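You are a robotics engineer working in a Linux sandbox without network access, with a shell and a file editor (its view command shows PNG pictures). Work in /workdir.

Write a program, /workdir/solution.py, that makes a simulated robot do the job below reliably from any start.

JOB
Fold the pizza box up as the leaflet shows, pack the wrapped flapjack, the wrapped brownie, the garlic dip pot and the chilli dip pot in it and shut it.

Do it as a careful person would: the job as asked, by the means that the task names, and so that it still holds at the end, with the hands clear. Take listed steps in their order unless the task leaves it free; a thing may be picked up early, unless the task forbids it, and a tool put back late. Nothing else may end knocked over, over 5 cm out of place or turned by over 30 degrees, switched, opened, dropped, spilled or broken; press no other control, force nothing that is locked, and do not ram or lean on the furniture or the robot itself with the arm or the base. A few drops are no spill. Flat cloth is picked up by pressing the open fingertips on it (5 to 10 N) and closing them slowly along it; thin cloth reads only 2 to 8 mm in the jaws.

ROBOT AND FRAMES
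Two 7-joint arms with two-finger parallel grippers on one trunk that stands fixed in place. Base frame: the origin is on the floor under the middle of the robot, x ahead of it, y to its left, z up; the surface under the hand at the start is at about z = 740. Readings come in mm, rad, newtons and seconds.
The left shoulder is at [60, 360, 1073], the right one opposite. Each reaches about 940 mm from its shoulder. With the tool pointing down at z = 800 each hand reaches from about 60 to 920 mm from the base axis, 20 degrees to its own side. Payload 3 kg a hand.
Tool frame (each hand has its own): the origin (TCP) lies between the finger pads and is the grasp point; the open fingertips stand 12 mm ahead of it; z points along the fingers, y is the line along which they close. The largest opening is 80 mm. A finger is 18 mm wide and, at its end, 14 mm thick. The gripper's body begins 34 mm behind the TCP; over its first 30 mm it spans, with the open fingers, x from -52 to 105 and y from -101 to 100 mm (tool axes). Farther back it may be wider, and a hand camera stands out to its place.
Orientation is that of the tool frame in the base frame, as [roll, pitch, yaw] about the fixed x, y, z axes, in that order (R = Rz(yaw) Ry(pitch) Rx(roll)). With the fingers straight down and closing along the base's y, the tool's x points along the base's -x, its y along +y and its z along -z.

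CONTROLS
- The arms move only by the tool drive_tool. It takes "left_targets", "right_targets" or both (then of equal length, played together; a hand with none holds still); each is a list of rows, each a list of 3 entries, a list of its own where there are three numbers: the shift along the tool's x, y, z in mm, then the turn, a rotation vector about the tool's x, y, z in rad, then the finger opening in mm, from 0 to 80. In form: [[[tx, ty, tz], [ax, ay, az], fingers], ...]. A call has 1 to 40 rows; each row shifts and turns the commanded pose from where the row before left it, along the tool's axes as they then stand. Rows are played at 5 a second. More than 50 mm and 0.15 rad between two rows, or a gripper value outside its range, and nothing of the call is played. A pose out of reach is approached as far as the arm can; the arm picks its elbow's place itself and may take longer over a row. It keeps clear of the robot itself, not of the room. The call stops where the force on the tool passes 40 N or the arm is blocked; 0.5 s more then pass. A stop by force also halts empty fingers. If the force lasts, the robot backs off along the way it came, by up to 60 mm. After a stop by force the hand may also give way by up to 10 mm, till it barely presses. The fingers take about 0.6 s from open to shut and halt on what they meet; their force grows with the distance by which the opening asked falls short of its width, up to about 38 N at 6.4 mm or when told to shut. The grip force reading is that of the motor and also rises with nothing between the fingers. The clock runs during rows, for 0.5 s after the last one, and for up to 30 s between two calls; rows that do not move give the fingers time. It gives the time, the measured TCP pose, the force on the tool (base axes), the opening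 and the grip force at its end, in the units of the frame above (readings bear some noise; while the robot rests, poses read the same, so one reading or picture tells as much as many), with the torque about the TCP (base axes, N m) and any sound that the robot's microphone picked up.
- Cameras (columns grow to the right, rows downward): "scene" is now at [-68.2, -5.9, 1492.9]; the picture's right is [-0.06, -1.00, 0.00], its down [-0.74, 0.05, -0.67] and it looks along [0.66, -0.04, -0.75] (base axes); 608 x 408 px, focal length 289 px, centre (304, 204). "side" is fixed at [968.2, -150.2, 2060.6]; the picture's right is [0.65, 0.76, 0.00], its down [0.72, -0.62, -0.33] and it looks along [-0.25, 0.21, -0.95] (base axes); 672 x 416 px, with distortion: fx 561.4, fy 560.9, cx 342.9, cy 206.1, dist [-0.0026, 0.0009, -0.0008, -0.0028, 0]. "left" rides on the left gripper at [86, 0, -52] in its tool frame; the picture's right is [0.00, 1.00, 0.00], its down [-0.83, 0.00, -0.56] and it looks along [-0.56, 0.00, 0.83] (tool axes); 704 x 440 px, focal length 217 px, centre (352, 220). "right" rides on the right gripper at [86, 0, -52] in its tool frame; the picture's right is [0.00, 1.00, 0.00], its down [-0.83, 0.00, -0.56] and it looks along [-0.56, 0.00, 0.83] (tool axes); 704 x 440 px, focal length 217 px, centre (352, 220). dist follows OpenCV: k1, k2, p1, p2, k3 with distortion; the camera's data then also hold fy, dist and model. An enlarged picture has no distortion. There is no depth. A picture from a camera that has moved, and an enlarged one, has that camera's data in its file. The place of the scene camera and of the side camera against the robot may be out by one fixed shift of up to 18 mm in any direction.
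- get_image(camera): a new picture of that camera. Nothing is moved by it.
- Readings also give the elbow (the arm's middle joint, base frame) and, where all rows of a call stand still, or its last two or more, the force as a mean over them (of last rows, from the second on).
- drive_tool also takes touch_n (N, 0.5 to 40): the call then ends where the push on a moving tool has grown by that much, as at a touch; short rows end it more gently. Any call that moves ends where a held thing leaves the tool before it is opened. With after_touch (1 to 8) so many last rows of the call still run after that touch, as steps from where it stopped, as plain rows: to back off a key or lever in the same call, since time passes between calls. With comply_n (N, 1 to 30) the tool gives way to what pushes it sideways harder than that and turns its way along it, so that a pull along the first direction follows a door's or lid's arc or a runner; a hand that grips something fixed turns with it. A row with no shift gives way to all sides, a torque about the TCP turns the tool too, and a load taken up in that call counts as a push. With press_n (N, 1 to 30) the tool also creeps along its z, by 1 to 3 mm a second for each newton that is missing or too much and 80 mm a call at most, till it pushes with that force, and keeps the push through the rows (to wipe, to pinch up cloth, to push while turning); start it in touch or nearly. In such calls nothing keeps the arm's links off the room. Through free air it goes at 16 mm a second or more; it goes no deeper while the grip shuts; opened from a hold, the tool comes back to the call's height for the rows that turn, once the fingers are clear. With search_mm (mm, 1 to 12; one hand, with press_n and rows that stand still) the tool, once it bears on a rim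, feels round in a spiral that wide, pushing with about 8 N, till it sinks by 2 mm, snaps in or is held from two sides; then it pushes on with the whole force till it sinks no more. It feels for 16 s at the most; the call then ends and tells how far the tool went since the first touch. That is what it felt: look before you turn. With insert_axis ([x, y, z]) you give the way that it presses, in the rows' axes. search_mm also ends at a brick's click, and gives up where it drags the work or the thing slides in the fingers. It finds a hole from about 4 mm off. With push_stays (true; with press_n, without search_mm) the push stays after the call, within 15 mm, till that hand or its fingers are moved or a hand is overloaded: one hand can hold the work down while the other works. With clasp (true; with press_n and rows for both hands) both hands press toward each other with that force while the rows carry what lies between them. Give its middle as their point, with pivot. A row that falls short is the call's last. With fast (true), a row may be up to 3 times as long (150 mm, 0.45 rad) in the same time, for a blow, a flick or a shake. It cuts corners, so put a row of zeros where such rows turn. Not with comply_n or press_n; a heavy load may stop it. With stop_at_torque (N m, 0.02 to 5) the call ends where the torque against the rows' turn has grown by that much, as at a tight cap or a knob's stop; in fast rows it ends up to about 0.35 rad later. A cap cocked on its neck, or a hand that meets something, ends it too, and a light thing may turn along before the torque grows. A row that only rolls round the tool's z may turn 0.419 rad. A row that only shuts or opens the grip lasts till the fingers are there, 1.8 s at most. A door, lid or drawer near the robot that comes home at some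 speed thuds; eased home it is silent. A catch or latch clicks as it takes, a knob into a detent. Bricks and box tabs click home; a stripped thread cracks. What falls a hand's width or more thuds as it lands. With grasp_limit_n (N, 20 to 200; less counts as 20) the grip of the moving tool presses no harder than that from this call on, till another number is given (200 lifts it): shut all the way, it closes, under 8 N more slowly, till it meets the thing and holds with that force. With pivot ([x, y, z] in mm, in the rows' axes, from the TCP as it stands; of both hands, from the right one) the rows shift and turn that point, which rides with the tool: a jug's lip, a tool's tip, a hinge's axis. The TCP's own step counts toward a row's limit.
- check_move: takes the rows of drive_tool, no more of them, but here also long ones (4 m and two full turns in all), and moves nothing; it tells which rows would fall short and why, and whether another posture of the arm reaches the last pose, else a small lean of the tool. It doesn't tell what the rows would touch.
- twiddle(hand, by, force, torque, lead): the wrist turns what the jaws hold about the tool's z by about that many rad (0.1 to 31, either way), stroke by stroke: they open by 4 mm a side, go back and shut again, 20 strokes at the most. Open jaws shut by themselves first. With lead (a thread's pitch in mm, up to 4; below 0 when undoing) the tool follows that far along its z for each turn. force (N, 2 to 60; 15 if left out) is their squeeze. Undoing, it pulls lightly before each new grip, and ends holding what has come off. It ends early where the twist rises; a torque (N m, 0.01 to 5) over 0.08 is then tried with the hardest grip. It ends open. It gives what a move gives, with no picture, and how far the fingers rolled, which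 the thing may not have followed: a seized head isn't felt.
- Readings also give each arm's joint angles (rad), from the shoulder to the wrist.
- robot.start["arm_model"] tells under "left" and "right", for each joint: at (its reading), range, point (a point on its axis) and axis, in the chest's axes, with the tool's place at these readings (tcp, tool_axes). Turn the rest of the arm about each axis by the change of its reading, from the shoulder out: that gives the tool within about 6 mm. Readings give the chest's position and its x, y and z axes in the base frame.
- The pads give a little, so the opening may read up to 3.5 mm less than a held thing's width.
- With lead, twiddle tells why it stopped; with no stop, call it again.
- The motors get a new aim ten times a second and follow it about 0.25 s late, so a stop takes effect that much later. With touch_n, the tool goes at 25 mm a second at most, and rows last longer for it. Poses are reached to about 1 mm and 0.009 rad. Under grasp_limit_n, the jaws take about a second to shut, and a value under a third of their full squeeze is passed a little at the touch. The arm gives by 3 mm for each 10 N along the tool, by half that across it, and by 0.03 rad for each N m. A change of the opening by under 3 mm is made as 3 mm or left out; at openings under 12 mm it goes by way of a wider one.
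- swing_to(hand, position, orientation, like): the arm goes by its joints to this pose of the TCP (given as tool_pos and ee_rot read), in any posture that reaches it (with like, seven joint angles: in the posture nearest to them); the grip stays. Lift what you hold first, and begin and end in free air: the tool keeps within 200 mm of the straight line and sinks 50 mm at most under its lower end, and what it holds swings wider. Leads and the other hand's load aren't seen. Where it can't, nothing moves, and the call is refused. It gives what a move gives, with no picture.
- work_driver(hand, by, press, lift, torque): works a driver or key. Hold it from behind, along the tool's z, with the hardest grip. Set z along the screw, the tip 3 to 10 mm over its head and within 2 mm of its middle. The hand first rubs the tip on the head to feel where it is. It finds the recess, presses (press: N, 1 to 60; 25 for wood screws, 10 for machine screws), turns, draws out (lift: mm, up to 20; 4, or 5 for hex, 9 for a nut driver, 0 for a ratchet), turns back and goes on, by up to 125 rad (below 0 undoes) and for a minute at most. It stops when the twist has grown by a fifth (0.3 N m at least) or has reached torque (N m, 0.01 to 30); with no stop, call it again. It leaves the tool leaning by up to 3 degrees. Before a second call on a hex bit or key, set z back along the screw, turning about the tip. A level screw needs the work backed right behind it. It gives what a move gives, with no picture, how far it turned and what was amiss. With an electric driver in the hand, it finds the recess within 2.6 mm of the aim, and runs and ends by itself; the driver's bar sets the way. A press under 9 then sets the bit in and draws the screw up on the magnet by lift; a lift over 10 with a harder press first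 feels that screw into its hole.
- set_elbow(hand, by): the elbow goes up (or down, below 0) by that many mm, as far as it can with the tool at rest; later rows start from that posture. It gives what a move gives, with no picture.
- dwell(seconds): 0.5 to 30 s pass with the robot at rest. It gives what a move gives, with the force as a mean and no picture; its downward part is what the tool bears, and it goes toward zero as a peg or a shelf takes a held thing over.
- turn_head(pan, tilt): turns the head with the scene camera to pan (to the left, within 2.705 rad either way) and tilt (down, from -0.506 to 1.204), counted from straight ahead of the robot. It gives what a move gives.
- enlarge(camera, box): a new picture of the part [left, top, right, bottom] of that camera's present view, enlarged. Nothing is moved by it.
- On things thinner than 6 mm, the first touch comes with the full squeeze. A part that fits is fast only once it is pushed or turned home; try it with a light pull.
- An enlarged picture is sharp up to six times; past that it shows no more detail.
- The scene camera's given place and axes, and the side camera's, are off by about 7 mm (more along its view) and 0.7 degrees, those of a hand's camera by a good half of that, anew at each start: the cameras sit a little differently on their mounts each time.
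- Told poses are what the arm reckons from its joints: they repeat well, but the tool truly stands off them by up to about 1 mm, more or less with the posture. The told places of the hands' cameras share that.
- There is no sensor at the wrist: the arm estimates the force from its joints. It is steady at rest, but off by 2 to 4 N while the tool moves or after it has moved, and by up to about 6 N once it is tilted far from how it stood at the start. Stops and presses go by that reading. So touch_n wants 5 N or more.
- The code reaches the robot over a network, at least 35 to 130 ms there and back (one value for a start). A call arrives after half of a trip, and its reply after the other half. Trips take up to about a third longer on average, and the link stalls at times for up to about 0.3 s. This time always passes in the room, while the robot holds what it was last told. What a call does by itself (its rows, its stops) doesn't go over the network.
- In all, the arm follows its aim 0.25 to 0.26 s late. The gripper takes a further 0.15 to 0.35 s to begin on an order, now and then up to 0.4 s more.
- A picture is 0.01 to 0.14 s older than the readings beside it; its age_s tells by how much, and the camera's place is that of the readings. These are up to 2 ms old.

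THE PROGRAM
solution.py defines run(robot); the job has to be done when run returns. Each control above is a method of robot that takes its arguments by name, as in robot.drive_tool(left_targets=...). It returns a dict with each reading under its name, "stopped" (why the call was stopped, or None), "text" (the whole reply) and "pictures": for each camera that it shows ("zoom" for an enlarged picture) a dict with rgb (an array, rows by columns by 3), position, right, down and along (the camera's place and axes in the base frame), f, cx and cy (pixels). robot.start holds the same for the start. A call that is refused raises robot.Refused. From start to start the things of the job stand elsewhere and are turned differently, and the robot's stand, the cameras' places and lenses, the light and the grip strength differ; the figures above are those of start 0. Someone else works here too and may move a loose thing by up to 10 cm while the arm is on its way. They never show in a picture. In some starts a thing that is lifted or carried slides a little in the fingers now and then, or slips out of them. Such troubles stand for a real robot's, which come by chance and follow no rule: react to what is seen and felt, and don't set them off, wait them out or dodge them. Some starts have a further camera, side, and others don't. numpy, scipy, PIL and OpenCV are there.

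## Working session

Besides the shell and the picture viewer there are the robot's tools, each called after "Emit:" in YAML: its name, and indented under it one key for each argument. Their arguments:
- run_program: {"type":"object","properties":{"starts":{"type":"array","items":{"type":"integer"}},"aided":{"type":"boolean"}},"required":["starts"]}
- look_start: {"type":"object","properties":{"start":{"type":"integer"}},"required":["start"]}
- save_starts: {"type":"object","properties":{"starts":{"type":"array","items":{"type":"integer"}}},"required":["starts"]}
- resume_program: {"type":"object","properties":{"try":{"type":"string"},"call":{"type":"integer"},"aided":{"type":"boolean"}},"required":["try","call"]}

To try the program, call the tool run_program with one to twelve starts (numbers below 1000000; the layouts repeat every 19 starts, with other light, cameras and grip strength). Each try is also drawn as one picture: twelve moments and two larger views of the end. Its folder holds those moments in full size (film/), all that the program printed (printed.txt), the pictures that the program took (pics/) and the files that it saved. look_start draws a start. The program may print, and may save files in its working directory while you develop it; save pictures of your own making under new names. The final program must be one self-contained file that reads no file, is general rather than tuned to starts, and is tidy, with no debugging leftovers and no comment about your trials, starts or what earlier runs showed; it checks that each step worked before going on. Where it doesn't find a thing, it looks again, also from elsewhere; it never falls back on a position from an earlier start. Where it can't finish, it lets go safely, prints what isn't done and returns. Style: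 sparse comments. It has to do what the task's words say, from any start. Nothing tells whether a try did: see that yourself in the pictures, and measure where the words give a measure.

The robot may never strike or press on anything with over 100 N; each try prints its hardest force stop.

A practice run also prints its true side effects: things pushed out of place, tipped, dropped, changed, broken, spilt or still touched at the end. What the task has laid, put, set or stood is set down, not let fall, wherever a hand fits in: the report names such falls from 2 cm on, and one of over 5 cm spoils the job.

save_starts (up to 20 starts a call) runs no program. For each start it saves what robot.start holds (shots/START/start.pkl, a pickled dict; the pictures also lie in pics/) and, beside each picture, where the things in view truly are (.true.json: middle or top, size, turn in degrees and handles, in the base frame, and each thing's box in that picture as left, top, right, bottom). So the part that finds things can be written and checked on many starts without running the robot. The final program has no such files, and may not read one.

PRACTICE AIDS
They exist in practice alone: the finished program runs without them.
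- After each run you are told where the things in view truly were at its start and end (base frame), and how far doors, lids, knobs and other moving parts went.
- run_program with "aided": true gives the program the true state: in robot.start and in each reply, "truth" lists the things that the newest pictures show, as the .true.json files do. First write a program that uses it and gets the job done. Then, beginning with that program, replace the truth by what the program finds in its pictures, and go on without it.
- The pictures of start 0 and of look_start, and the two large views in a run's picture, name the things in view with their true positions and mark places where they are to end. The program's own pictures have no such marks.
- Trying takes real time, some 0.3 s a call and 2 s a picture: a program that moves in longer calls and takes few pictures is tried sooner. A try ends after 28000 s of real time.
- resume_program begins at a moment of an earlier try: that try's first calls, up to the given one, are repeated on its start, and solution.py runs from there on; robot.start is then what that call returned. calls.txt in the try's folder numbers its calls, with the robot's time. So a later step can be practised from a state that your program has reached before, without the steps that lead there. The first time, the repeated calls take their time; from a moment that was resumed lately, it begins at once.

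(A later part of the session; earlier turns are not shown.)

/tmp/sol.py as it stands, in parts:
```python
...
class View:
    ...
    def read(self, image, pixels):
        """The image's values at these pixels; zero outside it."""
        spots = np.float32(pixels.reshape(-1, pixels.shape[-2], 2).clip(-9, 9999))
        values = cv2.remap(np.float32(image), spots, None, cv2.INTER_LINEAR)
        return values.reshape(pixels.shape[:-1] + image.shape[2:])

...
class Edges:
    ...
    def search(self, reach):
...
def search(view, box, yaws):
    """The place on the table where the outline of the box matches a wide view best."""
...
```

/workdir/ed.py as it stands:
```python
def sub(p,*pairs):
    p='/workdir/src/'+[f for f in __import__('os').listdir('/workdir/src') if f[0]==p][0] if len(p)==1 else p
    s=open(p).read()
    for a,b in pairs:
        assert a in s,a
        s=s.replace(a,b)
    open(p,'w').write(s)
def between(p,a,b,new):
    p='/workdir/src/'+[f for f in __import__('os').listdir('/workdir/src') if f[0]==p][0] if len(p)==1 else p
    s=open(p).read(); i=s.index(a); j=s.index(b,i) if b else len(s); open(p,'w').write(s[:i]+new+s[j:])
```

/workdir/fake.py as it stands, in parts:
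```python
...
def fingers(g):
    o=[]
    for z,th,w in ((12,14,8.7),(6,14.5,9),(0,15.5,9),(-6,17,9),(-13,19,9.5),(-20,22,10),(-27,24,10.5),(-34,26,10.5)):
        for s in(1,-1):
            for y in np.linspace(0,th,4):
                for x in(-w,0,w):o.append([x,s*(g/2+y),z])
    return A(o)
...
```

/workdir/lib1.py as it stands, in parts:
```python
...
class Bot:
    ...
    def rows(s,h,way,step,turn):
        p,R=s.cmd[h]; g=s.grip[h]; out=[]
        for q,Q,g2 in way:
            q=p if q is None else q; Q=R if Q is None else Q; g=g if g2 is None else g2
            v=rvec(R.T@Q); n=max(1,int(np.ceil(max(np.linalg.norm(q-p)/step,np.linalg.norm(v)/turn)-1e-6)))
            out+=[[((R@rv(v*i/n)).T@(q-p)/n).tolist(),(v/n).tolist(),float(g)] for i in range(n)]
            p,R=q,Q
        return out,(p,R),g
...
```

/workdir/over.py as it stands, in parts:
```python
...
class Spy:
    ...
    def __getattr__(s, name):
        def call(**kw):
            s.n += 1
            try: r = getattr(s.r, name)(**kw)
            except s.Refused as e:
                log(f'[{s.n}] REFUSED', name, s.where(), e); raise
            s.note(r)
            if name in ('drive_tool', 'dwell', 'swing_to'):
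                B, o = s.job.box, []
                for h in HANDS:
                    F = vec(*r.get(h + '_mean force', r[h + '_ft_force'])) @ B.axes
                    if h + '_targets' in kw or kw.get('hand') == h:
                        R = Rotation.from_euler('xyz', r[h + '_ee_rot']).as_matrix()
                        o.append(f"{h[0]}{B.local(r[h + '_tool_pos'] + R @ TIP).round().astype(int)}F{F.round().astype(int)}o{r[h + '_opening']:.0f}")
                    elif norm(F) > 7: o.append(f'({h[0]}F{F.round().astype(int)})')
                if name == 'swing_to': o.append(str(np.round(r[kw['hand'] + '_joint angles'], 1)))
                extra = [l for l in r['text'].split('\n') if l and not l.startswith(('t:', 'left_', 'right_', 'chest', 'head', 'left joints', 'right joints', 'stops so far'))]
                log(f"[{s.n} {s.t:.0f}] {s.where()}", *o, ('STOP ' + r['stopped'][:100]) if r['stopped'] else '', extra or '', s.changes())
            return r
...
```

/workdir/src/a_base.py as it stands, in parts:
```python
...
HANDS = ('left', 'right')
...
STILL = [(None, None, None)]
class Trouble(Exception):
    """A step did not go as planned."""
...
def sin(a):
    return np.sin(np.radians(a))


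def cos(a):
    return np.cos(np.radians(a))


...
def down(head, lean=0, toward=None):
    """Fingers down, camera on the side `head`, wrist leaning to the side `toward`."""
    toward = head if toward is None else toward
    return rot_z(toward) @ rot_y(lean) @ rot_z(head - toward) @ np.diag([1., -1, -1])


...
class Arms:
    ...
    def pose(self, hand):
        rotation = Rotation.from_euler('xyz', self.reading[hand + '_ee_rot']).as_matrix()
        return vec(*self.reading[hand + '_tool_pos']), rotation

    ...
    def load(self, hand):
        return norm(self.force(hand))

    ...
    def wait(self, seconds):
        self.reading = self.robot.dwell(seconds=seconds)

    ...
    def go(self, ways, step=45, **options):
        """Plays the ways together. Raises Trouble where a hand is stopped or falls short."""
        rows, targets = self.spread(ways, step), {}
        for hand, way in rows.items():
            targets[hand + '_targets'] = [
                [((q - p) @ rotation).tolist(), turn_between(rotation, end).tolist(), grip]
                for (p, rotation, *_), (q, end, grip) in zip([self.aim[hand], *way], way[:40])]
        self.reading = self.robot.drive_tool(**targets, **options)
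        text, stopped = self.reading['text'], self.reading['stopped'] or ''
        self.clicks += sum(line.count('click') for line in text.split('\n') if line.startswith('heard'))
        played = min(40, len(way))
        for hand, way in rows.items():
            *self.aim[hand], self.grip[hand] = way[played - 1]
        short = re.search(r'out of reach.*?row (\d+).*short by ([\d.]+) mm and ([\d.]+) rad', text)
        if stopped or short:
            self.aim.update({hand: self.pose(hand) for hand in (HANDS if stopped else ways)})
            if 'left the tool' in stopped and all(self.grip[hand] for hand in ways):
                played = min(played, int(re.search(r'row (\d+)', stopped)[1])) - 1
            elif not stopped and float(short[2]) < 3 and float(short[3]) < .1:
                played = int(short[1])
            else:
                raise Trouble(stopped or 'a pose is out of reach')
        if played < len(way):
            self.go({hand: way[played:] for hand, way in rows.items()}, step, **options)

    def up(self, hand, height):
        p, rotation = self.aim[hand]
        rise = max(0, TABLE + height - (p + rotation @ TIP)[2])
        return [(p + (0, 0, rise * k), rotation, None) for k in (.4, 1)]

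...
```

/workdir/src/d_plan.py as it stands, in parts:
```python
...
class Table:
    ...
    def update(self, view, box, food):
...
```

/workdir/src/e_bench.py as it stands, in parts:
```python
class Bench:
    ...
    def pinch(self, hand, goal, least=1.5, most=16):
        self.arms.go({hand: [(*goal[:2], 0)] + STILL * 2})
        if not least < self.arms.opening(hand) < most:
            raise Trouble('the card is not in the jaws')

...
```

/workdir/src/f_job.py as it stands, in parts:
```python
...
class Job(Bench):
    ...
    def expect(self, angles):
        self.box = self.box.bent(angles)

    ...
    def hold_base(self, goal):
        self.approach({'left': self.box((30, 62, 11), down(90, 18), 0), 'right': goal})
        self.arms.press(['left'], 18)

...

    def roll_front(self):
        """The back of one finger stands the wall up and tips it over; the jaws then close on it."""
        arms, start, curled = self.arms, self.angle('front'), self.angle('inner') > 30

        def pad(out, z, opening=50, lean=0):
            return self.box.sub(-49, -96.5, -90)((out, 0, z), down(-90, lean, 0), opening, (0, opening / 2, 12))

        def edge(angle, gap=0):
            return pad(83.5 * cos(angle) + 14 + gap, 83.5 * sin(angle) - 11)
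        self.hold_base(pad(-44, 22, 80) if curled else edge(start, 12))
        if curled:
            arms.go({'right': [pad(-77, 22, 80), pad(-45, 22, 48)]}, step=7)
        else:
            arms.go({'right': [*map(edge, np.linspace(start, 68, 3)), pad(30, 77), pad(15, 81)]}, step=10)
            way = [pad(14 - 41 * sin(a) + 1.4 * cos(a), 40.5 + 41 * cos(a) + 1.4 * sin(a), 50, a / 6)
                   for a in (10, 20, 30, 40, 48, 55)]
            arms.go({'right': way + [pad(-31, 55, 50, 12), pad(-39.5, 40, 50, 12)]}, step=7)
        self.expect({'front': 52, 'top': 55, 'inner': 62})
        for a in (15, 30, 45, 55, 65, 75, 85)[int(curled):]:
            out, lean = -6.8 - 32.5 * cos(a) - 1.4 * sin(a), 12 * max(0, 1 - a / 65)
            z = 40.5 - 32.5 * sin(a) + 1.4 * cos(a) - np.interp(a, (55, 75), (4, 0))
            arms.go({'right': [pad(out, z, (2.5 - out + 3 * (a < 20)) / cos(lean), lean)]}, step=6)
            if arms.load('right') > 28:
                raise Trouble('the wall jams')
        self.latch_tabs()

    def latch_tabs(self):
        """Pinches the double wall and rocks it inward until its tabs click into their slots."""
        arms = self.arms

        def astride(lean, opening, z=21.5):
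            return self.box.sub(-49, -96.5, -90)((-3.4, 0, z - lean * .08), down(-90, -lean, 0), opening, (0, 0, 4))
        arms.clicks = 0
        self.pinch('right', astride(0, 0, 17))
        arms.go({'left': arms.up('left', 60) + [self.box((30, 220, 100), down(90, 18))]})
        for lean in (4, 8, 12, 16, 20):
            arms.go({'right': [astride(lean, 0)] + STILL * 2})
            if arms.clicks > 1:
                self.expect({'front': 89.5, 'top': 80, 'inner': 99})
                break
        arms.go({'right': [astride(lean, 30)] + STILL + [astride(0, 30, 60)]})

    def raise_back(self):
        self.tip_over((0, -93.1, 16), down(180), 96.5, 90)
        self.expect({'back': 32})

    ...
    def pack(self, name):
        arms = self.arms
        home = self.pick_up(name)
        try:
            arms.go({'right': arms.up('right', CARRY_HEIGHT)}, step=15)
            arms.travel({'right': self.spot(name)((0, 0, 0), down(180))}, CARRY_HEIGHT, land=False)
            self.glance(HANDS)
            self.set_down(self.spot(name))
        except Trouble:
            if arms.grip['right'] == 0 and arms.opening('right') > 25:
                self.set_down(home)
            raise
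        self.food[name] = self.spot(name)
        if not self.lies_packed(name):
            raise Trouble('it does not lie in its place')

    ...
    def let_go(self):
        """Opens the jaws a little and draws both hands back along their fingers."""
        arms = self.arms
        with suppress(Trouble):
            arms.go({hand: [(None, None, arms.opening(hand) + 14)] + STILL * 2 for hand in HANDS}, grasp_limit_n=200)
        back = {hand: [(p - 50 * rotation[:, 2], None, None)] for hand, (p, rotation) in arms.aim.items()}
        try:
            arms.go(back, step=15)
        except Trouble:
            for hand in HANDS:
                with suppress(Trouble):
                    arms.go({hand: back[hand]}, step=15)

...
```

View /workdir/v/a.png

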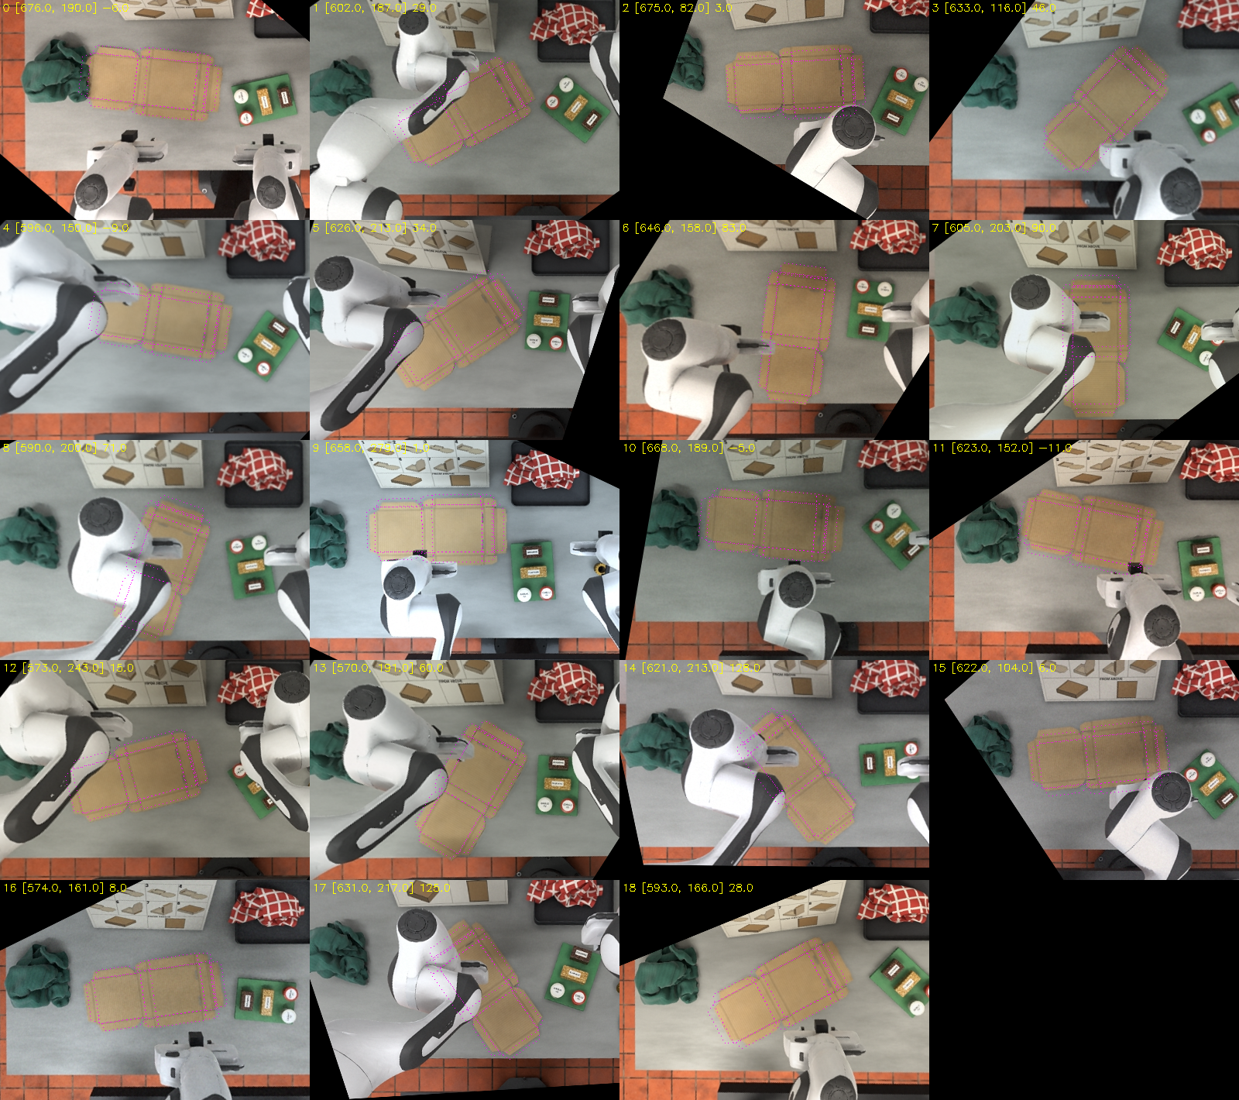

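View /workdir/v/b.png

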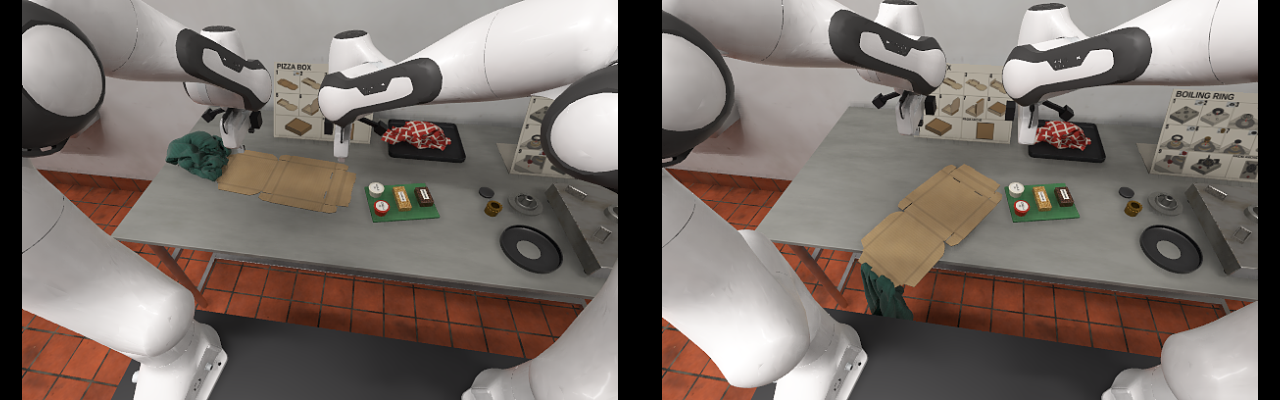

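```bash
cd /workdir && W=210 ./R 057_start1/ '#### first side eased' '== survey @32'; W=210 ./R 057_start1/ '#### front wall up' 'Cannot'; echo ------; W=210 ./R 055_start1/ '#### front wall rolled' '#### back'
```

```text
#### first side eased @19 t=19.7
 == move to [560 250 85] margin [-101.8] -> [20.] edge 248.0
[20 23] travel:194<approach:772 l[110 75 74]F[1 -1 -1]o0 r[-109 -46 75]F[1 0 1]o0 
 == glance @22 err [0.5 0.8 0.5] [0.97] 
[23 25] travel:194<approach:774 l[110 75 10]F[3 0 -1]o0 r[-110 -45 10]F[0 0 2]o0 
[24 27] press:215<slide:799 l[110 75 4]F[-1 1 3]o0 r[-110 -45 3]F[-1 -2 5]o0 
[25 28] press:221<slide:799 l[110 75 4]F[-2 2 7]o0 r[-110 -45 3]F[-3 -2 10]o0 
[26 36] slide:802<settle:790 l[7 200 4]F[1 1 0]o0 r[-55 -42 4]F[0 0 2]o0 STOP stopped in row 34 (right hand): the force on the tool passed its limit at 40 N (the readings are fro ['stopped in row 34 (right hand
PRINT first side eased: stopped in row 34 (right hand): the force on the tool passed its limit at 40 N (the readings are from after the stop); the commanded pose is now the measured one
[27 37] let_go:1203 l[7 200 4]F[1 1 0]o14 r[-55 -42 4]F[0 0 1]o14 
[28 38] let_go:1206 l[7 200 53]F[1 1 -2]o14 r[-55 -43 53]F[0 0 0]o14 
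[29 41] travel:194<survey:749 l[41 138 249]F[1 0 -1]o14 r[-97 -106 250]F[0 0 2]o14 
 == survey @32 [564.3 241.5 69.9] err [0.3 0.5 -0.1] [0.03, 0.03, 0.03, 0.04, 0.98] Rs 1/0.0 
#### front wall up @183 t=302.1
[184 305] travel:194<approach:772 l[30 63 79]F[0 0 -1]o0 r[-20 -198 78]F[0 1 3]o0 
 == glance @186 err [0.4 0.6 -0.3] [0.99] 
[187 308] travel:194<approach:774 l[30 63 10]F[0 1 -2]o0 r[-19 -198 21]F[-1 1 2]o0 
[188 310] press:215<hold_base:959 l[30 63 6]F[-5 -2 15]o0 
[189 315] raise_front:970 (lF[-2 1 15]) r[-20 -106 65]F[-1 -2 1]o0 box=[535 213 741 -11 0] Fw=84.5 Top=6.1 In=4.9
[190 318] wait:136<raise_front:971 (lF[-3 1 15]) 
[191 320] raise_front:972 (lF[-2 1 16]) r[-21 -179 98]F[-1 1 1]o0 Fw=44.9 Top=1.4 In=1.4
[192 322] travel:194<survey:749 l[-25 139 249]F[0 1 1]o0 r[25 -138 249]F[0 0 1]o0 
 == survey @195 [534.6 213. -10.8] err [-0.4 1. 0.2] [0.97] Fw 45/44.9 
#### front wall rolled over @195 t=322.4
 == move to [540 230 -5] margin [8.] -> [18.8] edge 248.0
[196 326] travel:194<approach:772 l[93 1 96]F[-2 0 2]o36 r[-29 -413 228]F[1 1 1]o0 
 == glance @197 err [-0.4 1. 0.2] [0.96] 
[198 329] travel:194<approach:774 l[92 1 15]F[1 1 1]o36 
[199 330] pinch:777<carry:809 l[92 2 15]F[1 2 1]o3 
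[200 333] carry:811<settle:788 l[94 28 15]F[0 0 1]o3 box=[541 229 742 -5 0]
[201 334] carry:813<settle:788 l[93 1 15]F[0 0 1]o36 
[202 338] travel:194<survey:749 l[-12 140 250]F[1 1 0]o36 r[12 -140 248]F[0 1 1]o0 
 == survey @205 [540.8 229.6 -5.1] err [-0.2 0.6 -0.1] [0.96] 
[206 342] travel:194<approach:772 l[30 63 96]F[0 2 -3]o0 r[-49 -207 95]F[1 1 1]o50 
 == glance @208 err [-0.2 0.6 -0.1] [0.99] 
[209 344] travel:194<approach:774 l[31 63 11]F[0 2 0]o0 r[-49 -207 47]F[1 0 1]o50 
[210 347] press:215<hold_base:959 l[31 63 6]F[-6 1 15]o0 
[211 349] roll_front:988 (lF[-4 1 17]) r[-49 -137 79]F[1 -1 1]o50 Fw=86.6 Top=4.0 In=3.2
[212 353] roll_front:991 (lF[-4 1 17]) r[-47 -83 38]F[-1 -4 9]o49 Fw=91.8 Rfe=113.9 Top=60.9 Lfe=101.6 In=31.5
[213 354] roll_front:996 (lF[-4 1 17]) r[-47 -79 30]F[1 -2 7]o44 Rfe=105.2 Top=55.3 Lfe=98.9 In=55.0
[214 355] roll_front:996 (lF[-3 1 17]) r[-47 -79 22]F[2 2 5]o38 Ls=85.5 Rfe=93.0 Top=65.8 Lfe=95.0 In=59.3
[215 356] roll_front:996 (lF[-3 1 17]) r[-48 -82 16]F[-1 -1 7]o32 Ls=87.4 Fw=87.9 Top=78.5 Lfe=90.5 In=62.0
[216 358] roll_front:996 (lF[-3 1 17]) r[-48 -84 12]F[1 3 4]o28 Rfe=89.8 Top=84.8 In=64.6
[217 359] roll_front:996 (lF[-3 1 17]) r[-48 -86 11]F[1 3 4]o24 Top=88.4 In=67.9
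[218 360] roll_front:996 (lF[-3 1 17]) r[-49 -88 10]F[0 3 4]o20 In=74.6
[219 362] roll_front:996 (lF[-3 1 17]) r[-48 -90 10]F[1 3 8]o14 Top=72.9 In=97.8
[220 362] pinch:777<latch_tabs:1008 (lF[-8 4 34]) r[-49 -92 10]F[-1 -6 12]o9 STOP stopped in row 3 (left hand): the force on the tool passed its limit at 58 N (the readings are from ['stopped in row 3 (left han
PRINT front wall rolled over: stopped in row 3 (left hand): the force on the tool passed its limit at 58 N (the readings are from after the stop); the commanded pose is now the measured one
[221 364] let_go:1203 l[32 64 6]F[0 1 1]o14 r[-48 -92 11]F[0 2 2]o24 box=[540 225 742 -5 0] Fw=87.4 Top=67.6 In=90.9
[222 366] let_go:1206 l[32 79 54]F[0 1 -2]o14 r[-48 -92 61]F[0 1 1]o23 box=[540 221 776 -5 8] Bw=1.9 In=87.4
[223 370] travel:194<survey:749 l[-13 139 250]F[1 1 -2]o14 r[12 -140 250]F[0 1 0]o24 box=[475 119 917 89 36] Bw=-0.9 In=84.4
[227 374] travel:194<survey:749 l[59 122 249]F[3 1 0]o14 r[-63 -130 250]F[1 1 0]o24 box=[448 147 916 90 36]
[231 378] travel:194<survey:749 l[198 -26 249]F[0 -2 0]o14 r[-80 11 250]F[0 0 0]o24 box=[492 101 918 90 35]
[235 382] travel:194<survey:749 l[79 -8 250]F[0 -2 0]o14 r[-199 22 249]F[0 -1 0]o24 box=[480 -83 916 90 35]
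 ## survey raised Lost the box
PRINT Cannot find the box.
------
#### front wall rolled over @163 t=258.1
[164 263] travel:189<approach:752 l[29 62 96]F[2 1 -1]o0 r[-49 -205 96]F[0 0 0]o50 
 == glance @166 [542.3 231.5 -5.4] err [-0.7 -0.5 -0.4] [0.98] 
[167 265] travel:189<approach:754 l[29 62 7]F[1 0 -1]o0 r[-48 -206 47]F[0 1 1]o50 
[168 268] press:209<hold_base:933 l[30 62 6]F[-4 -3 17]o0 
[169 270] roll_front:965 (lF[-3 -2 17]) r[-50 -136 80]F[1 -1 -1]o50 Fw=86.5 Top=3.9 In=3.1
[170 274] roll_front:968 (lF[-3 0 19]) r[-48 -82 38]F[-1 -5 9]o50 Fw=91.8 Rfe=112.7 Top=63.3 Lfe=101.9 In=27.3
[171 275] roll_front:973 (lF[-2 0 18]) r[-48 -79 30]F[0 -2 9]o45 Rfe=102.7 Top=60.1 Lfe=99.1 In=49.3
[172 276] roll_front:973 (lF[-3 0 19]) r[-48 -78 22]F[0 -1 5]o39 Ls=86.7 Rfe=93.6 Top=73.2 Lfe=95.2 In=51.8
[173 278] roll_front:973 (lF[-2 0 18]) r[-48 -81 15]F[1 2 4]o34 Ls=88.6 Fw=88.8 Rfe=91.4 Top=88.4 Lfe=91.4
[174 279] roll_front:973 (lF[-2 0 18]) r[-48 -82 13]F[1 2 4]o29 Rfe=89.4 Top=93.9 Lfe=89.4
[175 280] roll_front:973 (lF[-2 0 18]) r[-49 -85 11]F[0 4 2]o23 Top=95.8 In=60.6
[176 282] roll_front:973 (lF[-2 -1 18]) r[-48 -87 11]F[2 4 2]o21 Top=90.3 In=69.6
[177 283] roll_front:973 (lF[-2 -1 18]) r[-48 -88 12]F[2 5 6]o16 Top=78.1 In=88.3
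[178 284] pinch:757<latch_tabs:988 (lF[-1 -1 18]) r[-48 -91 12]F[1 1 6]o9 Top=71.8 In=108.4
[179 286] latch_tabs:989<roll_front:976 l[29 221 100]F[0 1 -2]o0 (rF[0 0 8]) 
[180 287] latch_tabs:991<roll_front:976 r[-49 -93 13]F[0 2 2]o10 Fw=90.6 Top=74.6 In=105.7
[181 288] latch_tabs:991<roll_front:976 r[-49 -94 13]F[1 1 4]o10 ['heard: click, click'] Top=79.4 In=101.2
[182 290] latch_tabs:994<roll_front:976 r[-49 -94 51]F[0 0 0]o30 
[183 293] travel:189<survey:727 l[-14 140 250]F[1 0 1]o0 r[14 -140 250]F[0 1 0]o30 
 == survey @186 [544.1 232. -5.5] err [0.1 1. 0.5] [0.97] Fw 92/89.4 
#### back wall up @186 t=293.4
```

```bash
cd /workdir && W=190 ./R 057_start5/ '#### front wall rolled' 'END' | head -75; echo ------; W=190 ./R 057_start9/ '#### front wall rolled' '#### back'
```

```text
#### front wall rolled over @205 t=331.2
[206 336] travel:194<approach:772 l[29 60 98]F[2 1 0]o0 r[-49 -205 97]F[0 0 -1]o50 
 == glance @208 err [-0.5 -0.7 -0.] [0.99] 
[209 338] travel:194<approach:774 l[29 60 12]F[2 2 0]o0 r[-49 -205 49]F[-3 2 1]o50 
[210 340] press:215<hold_base:959 l[30 60 5]F[-3 1 12]o0 
[211 342] press:221<hold_base:959 l[30 61 5]F[-6 1 19]o0 
[212 344] roll_front:988 (lF[-3 1 19]) r[-50 -136 81]F[-2 -2 0]o50 Fw=80.6 Top=16.8 In=3.3
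[213 348] roll_front:991 (lF[-2 2 18]) r[-49 -82 37]F[-2 -3 3]o50 Fw=91.1 Ls=86.4 Rfe=99.5 Top=77.5 Lfe=100.7 In=12.7
[214 349] roll_front:996 (lF[-2 2 18]) r[-49 -79 28]F[0 -1 4]o45 Ls=91.1 Rfe=90.0 Top=94.7 Lfe=91.5 In=11.1
[215 351] roll_front:996 (lF[-2 2 18]) r[-50 -79 23]F[0 -1 5]o39 Top=98.4 In=17.9
[216 352] roll_front:996 (lF[-3 2 18]) r[-50 -81 17]F[-1 1 5]o34 In=33.2
[217 353] roll_front:996 (lF[-2 2 18]) r[-50 -83 14]F[-1 -3 8]o29 In=43.3
[218 354] roll_front:996 r[-50 -85 13]F[-1 -1 0]o24 STOP stopped in row 1 (right hand): the held thing left the tool; the commanded pose is now the measured ['stopped in row 1 (right hand): 
[219 355] roll_front:996 r[-49 -86 12]F[-4 -1 4]o24 
[220 356] roll_front:996 r[-48 -89 11]F[-2 0 2]o22 box=[535 227 741 -10 0] Fw=89.4 Top=96.8 In=58.5
[221 358] roll_front:996 r[-48 -91 11]F[-2 -1 4]o20 Top=91.1 In=66.8
[222 359] pinch:777<latch_tabs:1008 r[-48 -91 11]F[-2 0 3]o20 In=68.4
PRINT front wall rolled over: the card is not in the jaws
[223 361] let_go:1203 l[31 61 5]F[1 1 3]o14 r[-48 -91 12]F[-2 -1 2]o34 box=[533 226 741 -9 0] Fw=87.0 Top=86.7 In=60.6
[224 362] let_go:1206 l[31 76 53]F[1 2 -1]o14 r[-49 -94 59]F[-1 0 1]o35 box=[531 216 769 -9 8] Bw=2.5 Fw=84.1 Top=80.7 In=52.3
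[225 366] travel:194<survey:749 l[-24 138 249]F[1 1 0]o14 r[26 -137 250]F[-1 -1 -1]o34 box=[497 226 742 27 0] Bw=-0.1 Fw=51.8 Rfe=87.3 Top=56.5 In=35.7
 == survey @228 [495.8 227.2 27.1] err [-1.2 1.2 0.1] [0.11, 0.08, 0.1, 0.12, 0.92] Fw 47/51.8 
 == move to [530 230 -10] margin [-89.6] -> [25.4] edge 296.0
[229 371] travel:194<approach:772 l[93 0 91]F[2 -1 -1]o36 r[-240 -326 231]F[-2 1 0]o34 
 == glance @230 err [-1.2 1.2 0.1] [0.98] 
[231 373] travel:194<approach:774 l[93 0 15]F[1 0 0]o36 
[232 375] pinch:777<carry:809 l[93 0 15]F[1 0 0]o3 
[233 378] carry:811<settle:788 l[106 -69 15]F[2 1 0]o3 box=[532 229 742 -10 0]
[234 379] carry:813<settle:788 l[93 0 15]F[1 2 -1]o36 
[235 382] travel:194<survey:749 l[-24 138 249]F[2 1 1]o36 r[25 -137 250]F[-1 0 0]o34 
 == survey @238 [531.7 228.3 -9.8] err [-0.3 0.3 0.2] [1.0] 
[239 387] travel:194<approach:772 l[31 62 95]F[1 1 1]o0 r[-48 -92 95]F[0 -1 0]o80 
 == glance @241 err [-0.3 0.3 0.2] [1.0] 
[242 389] travel:194<approach:774 l[31 62 10]F[1 1 0]o0 r[-48 -92 22]F[-1 0 -1]o80 
[243 392] press:215<hold_base:959 l[31 62 5]F[-2 0 14]o0 
[244 393] press:221<hold_base:959 l[31 62 5]F[-3 0 16]o0 
[245 395] roll_front:986 (lF[-1 2 16]) r[-49 -75 21]F[-2 -1 0]o48 box=[534 233 741 -10 0] Fw=81.0 Rfe=88.9
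[246 396] roll_front:996 (lF[-2 3 16]) r[-48 -80 20]F[-2 -1 0]o39 Fw=77.7
[247 397] roll_front:996 (lF[-1 2 16]) r[-48 -82 14]F[-1 -1 0]o34 
[248 398] roll_front:996 (lF[-1 2 16]) r[-49 -85 12]F[-4 -5 4]o32 Fw=73.5 In=40.6
[249 399] roll_front:996 r[-48 -89 9]F[-2 -1 -1]o25 STOP stopped in row 1 (left hand): the force on the tool passed its limit at 40 N (the readings are from ['stopped in row 1 (left hand): t
PRINT front wall rolled over: stopped in row 1 (left hand): the force on the tool passed its limit at 40 N (the readings are from after the stop); the commanded pose is now the measured one
[250 401] let_go:1203 l[33 65 6]F[1 2 2]o14 r[-48 -88 10]F[-3 1 0]o39 box=[535 245 741 -10 0] In=43.8
[251 402] let_go:1206 l[32 80 53]F[1 0 -1]o14 r[-49 -89 60]F[-3 1 0]o39 Fw=48.4 Top=56.5 In=35.8
[252 406] travel:194<survey:749 l[-25 137 248]F[2 2 0]o14 r[23 -139 251]F[-1 0 -1]o39 
 == survey @255 [534.4 244.5 -10.] err [-0.6 0.5 0.] [0.98] Fw 45/48.4 
[256 411] travel:194<approach:772 l[30 61 92]F[2 0 2]o0 r[-50 -92 94]F[-3 -1 0]o80 
 == glance @258 err [-0.6 0.5 0.] [0.99] 
[259 413] travel:194<approach:774 l[29 61 9]F[2 2 2]o0 r[-49 -92 24]F[-3 0 0]o80 
[260 415] press:215<hold_base:959 l[30 61 5]F[-3 0 19]o0 
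[261 418] roll_front:986 (lF[-2 2 17]) r[-50 -75 23]F[-1 0 -1]o48 box=[537 250 741 -11 0] Fw=79.3 Lfe=91.4
[262 418] roll_front:996 (lF[-2 3 17]) r[-50 -80 21]F[-2 -2 -2]o39 Fw=75.8
[263 419] roll_front:996 (lF[-1 2 18]) r[-50 -82 15]F[-2 -2 -1]o34 Fw=73.9
[264 421] roll_front:996 (lF[-2 2 17]) r[-50 -85 13]F[-4 -4 2]o32 Fw=70.7 In=41.6
[265 422] roll_front:996 (lF[-2 3 17]) r[-50 -89 11]F[-3 -4 0]o29 Fw=65.6 Top=52.5 In=53.5
[266 423] roll_front:996 (lF[-2 5 16]) r[-50 -92 8]F[-4 -5 1]o26 box=[538 254 742 -11 0] Fw=54.7 Top=44.1 In=73.1
[267 425] roll_front:996 (lF[-2 5 17]) r[-50 -95 6]F[-2 -4 1]o24 Fw=49.9 Top=41.3 Lfe=87.0 In=80.3
[268 426] pinch:777<latch_tabs:1008 (lF[-2 5 17]) r[-50 -95 8]F[-2 -1 1]o24 
PRINT front wall rolled over: the card is not in the jaws
[269 428] let_go:1203 l[31 64 5]F[1 2 2]o14 r[-49 -93 11]F[-1 1 2]o38 box=[536 257 741 -10 0] Fw=48.2 Top=53.0 In=50.2
[270 430] let_go:1206 l[29 76 46]F[0 2 -1]o14 r[-50 -93 60]F[1 1 0]o38 In=43.7
[271 434] travel:194<survey:749 l[-25 137 249]F[2 2 -1]o14 r[24 -139 251]F[-2 1 3]o38 
 == survey @274 [535.5 257.5 -9.7] err [-0.5 -0.5 0.3] [0.99] Fw 45/48.4 
 == move to [530 230 -10] margin [4.] -> [25.4] edge 296.0
[275 437] travel:194<approach:772 l[92 -1 91]F[1 2 -1]o36 r[-37 -413 230]F[-4 0 0]o38 
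 == glance @276 err [-0.5 -0.5 0.3] [0.96] 
[277 439] travel:194<approach:774 l[92 -2 15]F[2 0 1]o36 
[278 441] pinch:777<carry:809 l[92 -2 15]F[2 0 0]o3 
[279 444] carry:811<settle:788 l[91 -30 15]F[1 2 1]o3 box=[530 229 742 -10 0]
[280 445] carry:813<settle:788 l[91 -2 15]F[1 2 1]o36 
[281 448] travel:194<survey:749 l[-25 137 248]F[1 1 0]o36 r[24 -140 252]F[-1 2 0]o38 
 == survey @284 [530.1 229.9 -10.2] err [-0.9 -0.1 -0.2] [0.99] 
[285 452] travel:194<approach:772 l[29 61 92]F[1 2 0]o0 r[-49 -93 95]F[-1 -2 0]o80 
 == glance @287 err [-0.9 -0.1 -0.2] [0.99] 
[288 455] travel:194<approach:774 l[30 61 9]F[0 1 2]o0 r[-49 -92 23]F[-1 0 1]o80 
------
#### front wall rolled over @202 t=334.2
[203 339] travel:194<approach:772 l[31 62 96]F[0 0 0]o0 r[-49 -206 98]F[1 0 0]o50 
 == glance @205 err [-1.3 -0.8 0.1] [0.99] 
[206 342] travel:194<approach:774 l[32 62 11]F[-1 -1 0]o0 r[-48 -206 49]F[2 -1 0]o50 
[207 344] press:215<hold_base:959 l[32 62 6]F[-5 -3 16]o0 
[208 346] roll_front:988 (lF[-2 -2 16]) r[-48 -137 81]F[1 -2 -4]o50 Fw=86.3 In=3.2 Top=4.1
[209 350] roll_front:991 (lF[-1 0 15]) r[-47 -80 39]F[1 -4 6]o50 Lfe=102.6 Fw=91.6 In=20.0 Top=67.8 Rfe=108.3
[210 351] roll_front:996 (lF[-1 0 15]) r[-47 -79 30]F[1 -1 4]o45 Ls=89.8 Lfe=99.3 In=17.7 Top=86.9 Rfe=96.8
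[211 352] roll_front:996 (lF[-1 0 15]) r[-48 -78 24]F[1 0 5]o39 Lfe=91.6 Fw=88.7 In=20.4 Top=97.7 Rfe=91.5
[212 354] roll_front:996 (lF[-1 0 15]) r[-48 -81 18]F[1 0 6]o31 In=36.1
[213 355] roll_front:996 (lF[-1 0 15]) r[-48 -82 15]F[2 3 5]o29 In=44.7
[214 357] roll_front:996 (lF[-1 -1 15]) r[-48 -85 14]F[2 4 4]o24 In=53.3 Rfe=89.5
[215 358] roll_front:996 (lF[-1 0 15]) r[-48 -87 13]F[3 3 3]o20 Lfe=89.6 In=69.0 Top=90.1
[216 360] roll_front:996 (lF[-1 0 15]) r[-48 -88 14]F[2 3 7]o16 In=86.4 Top=78.6
[217 361] pinch:777<latch_tabs:1008 (lF[0 -1 13]) r[-48 -92 14]F[0 -1 9]o9 In=109.1 Top=71.1
[218 363] latch_tabs:1009<roll_front:999 l[31 220 100]F[0 0 -2]o0 (rF[-1 -3 12]) 
[219 364] latch_tabs:1011<roll_front:999 r[-48 -93 15]F[1 1 3]o9 Fw=90.6 In=106.4 Top=74.0
[220 365] latch_tabs:1011<roll_front:999 r[-48 -92 16]F[1 1 5]o10 box=[527 320 743 -10 1] In=103.0 Top=77.5
[221 367] latch_tabs:1011<roll_front:999 r[-48 -92 16]F[1 0 5]o11 ['heard: click, click'] In=101.1 Top=79.5
[222 369] latch_tabs:1015<roll_front:999 r[-48 -91 17]F[1 0 -1]o30 ["right hand out of reach, approached as far as the arm can: row 1 (row 1: the arm can't take that pose from this posture; 
[223 370] latch_tabs:1015<roll_front:999 r[-50 -96 49]F[1 1 0]o30 
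[224 374] travel:194<survey:749 l[-13 81 250]F[-1 -1 -2]o0 r[33 -198 248]F[1 0 -1]o30 
 == survey @227 [527.2 320.8 -9.9] err [-0.8 -1.2 0.1] [0.98] Fw 87/89.4 
#### back wall up @227 t=374.3
```

```bash
cd /workdir && cat build ed.py && python3 - <<'E'
from ed import *
s=open('over.py').read()
s=s.replace("""o{r[h + '_opening']:.0f}")""","""o{r[h + '_opening']:.0f}" + (f"g{r[h + '_finger_force']:.0f}" if r[h + '_finger_force'] > 3 else ''))""")
open('over.py','w').write(s)
E
grep -n "^####" runs/057_start9/log.txt | head -30; W=200 ./R 057_start9/ '#### wrapped brownie' '#### garlic'
```

```text
#!/usr/bin/env python3
"""./build            final
   ./build dev [until=STEP] [from=RUN:STEP]"""
import sys,glob,pickle,zlib,base64
s=''.join(open(f).read() for f in sorted(glob.glob('/workdir/src/[a-f]_*.py')))
if 'dev' in sys.argv:
    o=dict(a.split('=',1) for a in sys.argv[1:] if '=' in a); R=None
    if 'from' in o:
        run,step=o['from'].split(':'); d=sorted(glob.glob(f'/workdir/runs/{run}*'))[0]
        S=pickle.loads(zlib.decompress(open(d+'/states.pkl','rb').read())); k=[k for k in S if k.startswith(step)][0]
        R=base64.b64encode(zlib.compress(pickle.dumps((k,*S[k])))).decode(); print('resume',d[14:],'call',S[k][0],k)
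    s+=open('/workdir/over.py').read()+f"UNTIL={o.get('until')!r}\nRESUME={R!r}\n"
    if 'extra' in o: s+=open(o['extra']).read()
compile(s,'solution.py','exec'); open('/workdir/solution.py','w').write(s)
def sub(p,*pairs):
    p='/workdir/src/'+[f for f in __import__('os').listdir('/workdir/src') if f[0]==p][0] if len(p)==1 else p
    s=open(p).read()
    for a,b in pairs:
        assert a in s,a
        s=s.replace(a,b)
    open(p,'w').write(s)
def between(p,a,b,new):
    p='/workdir/src/'+[f for f in __import__('os').listdir('/workdir/src') if f[0]==p][0] if len(p)==1 else p
    s=open(p).read(); i=s.index(a); j=s.index(b,i) if b else len(s); open(p,'w').write(s[:i]+new+s[j:])
11:#### first side eased @19 t=20.3
59:#### second side eased @76 t=121.7
72:#### first side up @91 t=147.9
92:#### second side up @113 t=181.1
113:#### back ears in @136 t=215.7
137:#### front ears in @163 t=262.4
151:#### front wall eased @179 t=293.8
161:#### front wall up @190 t=313.8
171:#### front wall rolled over @202 t=334.2
194:#### back wall up @227 t=374.3
213:#### first wing in @248 t=414.5
232:#### second wing in @269 t=447.1
250:#### flap in @289 t=478.9
261:#### wrapped flapjack packed @301 t=503.6
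278:#### wrapped brownie packed @318 t=527.7
318:#### garlic dip pot packed @361 t=585.4
335:#### chilli dip pot packed @378 t=608.1
352:#### food counted @395 t=632.5
361:#### lid shut @403 t=641.6
#### wrapped brownie packed @318 t=527.7
[319 531] travel:194<see_food:835 l[72 374 250]F[1 -1 0]o24 r[149 -209 85]F[1 -1 0]o60 
 == food @320 wrapped brownie [581.1 1.1 750. -86.] err [0.1 0.1 0.] [0.77, 0.85, 0.8]
[321 534] pick_up:1111<pack:1135 r[150 -210 15]F[1 0 0]o60 
[322 536] pick_up:1112<pack:1135 r[150 -211 15]F[1 0 -1]o46 brownie=[579 1 763 -86 0]
[323 537] pack:1137 r[150 -211 54]F[1 0 0]o46 brownie=[579 1 802 -86 0]
[324 539] travel:194<pack:1138 r[64 -73 54]F[1 -1 0]o34 STOP stopped in row 7 (right hand): the held thing left the tool; the commanded pose is now the measured ['stopped in row 7 (right hand): the he
[325 541] travel:194<set_down:1123 r[152 -211 55]F[1 1 0]o0 
[326 542] set_down:1124<pack:1143 r[152 -211 29]F[1 -1 -1]o0 
[327 544] set_down:1127<pack:1143 r[152 -211 24]F[1 -1 -1]o0 
[328 545] set_down:1127<pack:1143 r[152 -211 20]F[1 -1 -1]o0 
[329 546] set_down:1127<pack:1143 r[152 -211 16]F[2 -1 -1]o0 
[330 548] set_down:1130<pack:1143 r[152 -211 16]F[2 -1 -1]o10 
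[331 549] set_down:1131<pack:1143 r[152 -211 96]F[1 0 -2]o10 
PRINT wrapped brownie packed: stopped in row 7 (right hand): the held thing left the tool; the commanded pose is now the measured one
[332 550] let_go:1203 l[73 374 250]F[1 0 0]o38 r[152 -211 96]F[1 0 -1]o24 
[333 552] let_go:1206 l[73 374 300]F[1 -1 0]o38 r[152 -211 146]F[1 1 0]o24 
[334 555] travel:194<survey:749 l[112 127 250]F[1 1 -1]o38 r[78 -151 250]F[1 0 -1]o24 
 == survey @337 [401.7 191.5 7.1] err [-1.3 -0.5 0.1] [0.92] 
[338 559] travel:194<see_food:835 l[75 373 249]F[1 -1 0]o38 r[154 -211 85]F[1 0 0]o60 
[340 560] travel:194<see_food:835 l[75 374 250]F[0 -1 0]o38 r[214 -214 86]F[1 0 0]o60 
[342 563] travel:194<see_food:835 l[75 373 250]F[0 -1 -1]o38 r[94 -208 85]F[1 0 0]o60 
 == food @343 wrapped brownie None [0.05, 0.05, 0.04, 0.05, 0.05, 0.05, 0.11, 0.12, 0.11]
 == food @344 wrapped brownie [535. 52.5 750. -90.] err [-2. -0.5 -5.] [0.93]
[345 565] travel:194<see_food:835 l[75 373 250]F[1 0 0]o38 r[115 -155 85]F[0 -1 0]o60 
 == food @346 wrapped brownie [536. 53.1 750. -85.] err [-1. 0.1 0.] [0.87, 0.88, 0.8]
[347 568] pick_up:1111<pack:1135 r[116 -154 16]F[2 0 -1]o60 
[348 570] pick_up:1112<pack:1135 r[116 -155 17]F[2 0 -1]o46 
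[349 571] pack:1137 r[116 -155 55]F[0 -2 -2]o46 brownie=[536 52 801 -85 0]
[350 573] travel:194<pack:1138 r[39 -31 55]F[1 -2 -2]o46 brownie=[444 165 802 -83 0]
 == glance @352 err [-1.3 -0.5 0.1] [0.96] 
[353 575] travel:194<set_down:1123 r[39 -31 55]F[1 -1 -2]o46 
[354 577] set_down:1124<pack:1140 r[39 -31 22]F[2 -1 -1]o46 brownie=[444 165 768 -83 0]
[355 578] set_down:1127<pack:1140 r[39 -31 17]F[2 -1 -1]o46 brownie=[444 165 763 -83 0]
[356 579] set_down:1127<pack:1140 r[39 -31 13]F[1 -1 -1]o46 brownie=[444 165 759 -83 0]
[357 580] set_down:1127<pack:1140 r[39 -31 10]F[2 -1 0]o46 brownie=[445 165 756 -83 0]
[358 582] set_down:1130<pack:1140 r[40 -31 9]F[1 -1 0]o55 
[359 584] set_down:1131<pack:1140 r[39 -31 89]F[1 0 -1]o55 
[360 585] travel:194<see_food:835 l[75 373 249]F[1 0 0]o38 r[38 -31 86]F[1 0 0]o60 
 == food @361 wrapped brownie [444.1 166.6 742.8 97.1] err [-0.9 1.6 0.1] [0.96, 0.96]
#### garlic dip pot packed @361 t=585.4
```

```bash
cd /workdir && python3 - <<'E'
from ed import *
between('f','    def roll_front(self):','    def raise_back(self):','''    def roll_front(self):
        """The back of one finger stands the wall up and tips it over; the jaws then close on it."""
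        arms, start, curled = self.arms, self.angle('front'), self.angle('inner') > 30

        def pad(out, z, opening=50, lean=0, finger=1):
            return self.box.sub(-49, -96.5, -90)(
                (out, 0, z), down(-90, lean, 0), opening, (0, finger * opening / 2, 12))

        def edge(angle, gap=0):
            return pad(83.5 * cos(angle) + 14 + gap, 83.5 * sin(angle) - 11)

        def back(angle, gap=0):
            return pad(39 * cos(angle) + 1.4 + gap, 39 * sin(angle) - 6, 80, 18, -1)

        def curling(angle):
            """The inner pad creeps toward the crease, so that the inner wall bends and not the strip on top."""
            radius, lean = np.interp(angle, (0, 65), (34, 27)), 12 * max(0, 1 - angle / 65)
            out = -6.4 - radius * cos(angle) - .5 * sin(angle)
            z = 42.8 - radius * sin(angle) - 2.5 * cos(angle)
            return pad(out, z, (2.5 - out + 3 * (angle < 20)) / cos(lean), lean)
        self.hold_base(back(start, 12) if curled else edge(start, 12))
        if curled:
            arms.go({'right': [*map(back, np.linspace(start, 92, 4)), pad(1, 34, 46, 18, -1)] + STILL}, step=7)
        else:
            arms.go({'right': [*map(edge, np.linspace(start, 68, 3)), pad(30, 77), pad(15, 81)]}, step=10)
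            way = [pad(14 - 41 * sin(a) + 1.4 * cos(a), 40.5 + 41 * cos(a) + 1.4 * sin(a), 50, a / 6)
                   for a in (10, 20, 30, 40, 48, 55)]
            arms.go({'right': way + [pad(-31, 55, 50, 12), pad(-39.5, 40, 50, 12)]}, step=7)
        self.expect({'front': 52, 'top': 55, 'inner': 50})
        for angle in (15, 30, 45, 55, 65, 75, 85):
            arms.go({'right': [curling(angle)]}, step=6)
            if arms.load('right') > 28:
                raise Trouble('the wall jams')
            if angle == 30:
                arms.go({'left': arms.up('left', 60) + [self.box((30, 220, 100), down(90, 18))]})
        self.latch_tabs()

    def latch_tabs(self):
        """Pinches the double wall and rocks it inward until its tabs click into their slots."""
        arms = self.arms

        def astride(lean, opening, z=21.5):
            return self.box.sub(-49, -96.5, -90)((-3.4, 0, z - lean * .08), down(-90, -lean, 0), opening, (0, 0, 4))
        arms.clicks = 0
        self.pinch('right', astride(0, 0))
        for lean in (4, 8, 12, 16, 20):
            arms.go({'right': [astride(lean, 0)] + STILL * 2})
            if arms.clicks > 1:
                self.expect({'front': 89.5, 'top': 80, 'inner': 99})
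                break
        opening = 30 if arms.clicks > 1 else 70
        arms.go({'right': [astride(lean, opening)] + STILL + [astride(0, opening, 60)]})

''')
sub('f',("""        with suppress(Trouble):
            arms.go({hand: [(None, None, arms.opening(hand) + 14)] + STILL * 2 for hand in HANDS}, grasp_limit_n=200)
""","""        wider = {hand: np.interp(arms.opening(hand), (1, 1.5, 30, 36, 66), (0, 70, 70, 50, 80)) for hand in HANDS}
        with suppress(Trouble):
            arms.go({hand: [(None, None, wider[hand])] + STILL * 3 for hand in HANDS}, grasp_limit_n=200)
"""),('"""Opens the jaws a little and draws both hands back along their fingers."""','"""Opens the jaws, wide for springy card and a little for food, and draws both hands back."""'),
("""        except Trouble:
            if arms.grip['right'] == 0 and arms.opening('right') > 25:""","""        except Trouble:
            arms.wait(1.5)
            if arms.grip['right'] == 0 and arms.opening('right') > 30:"""))
sub('a',("""            self.aim.update({hand: self.pose(hand) for hand in (HANDS if stopped else ways)})
            if 'left the tool' in stopped and all(self.grip[hand] for hand in ways):
                played = min(played, int(re.search(r'row (\\d+)', stopped)[1])) - 1
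""","""            idle = {hand: [(*self.aim[hand], None)] * len(way) for hand in HANDS if hand not in ways}
            self.aim.update({hand: self.pose(hand) for hand in (HANDS if stopped else ways)})
            if 'left the tool' in stopped and all(self.grip[hand] for hand in ways):
                played = min(played, int(re.search(r'row (\\d+)', stopped)[1])) - 1
                rows.update(idle)
"""))
E
./build dev "from=057_start5:front wall rolled" "until=back wall up"
```

```text
resume 057_start5 call 205 front wall rolled over
```

```bash
cd /workdir && python3 - <<'E'
from ed import *
sub('a',("""all(self.grip[hand] for hand in ways):
                played = min""","""self.grip['left' if 'left hand' in stopped else 'right']:
                played = min"""))
E
./build dev "from=057_start5:front wall rolled" "until=back wall up"
```

```text
resume 057_start5 call 205 front wall rolled over
```

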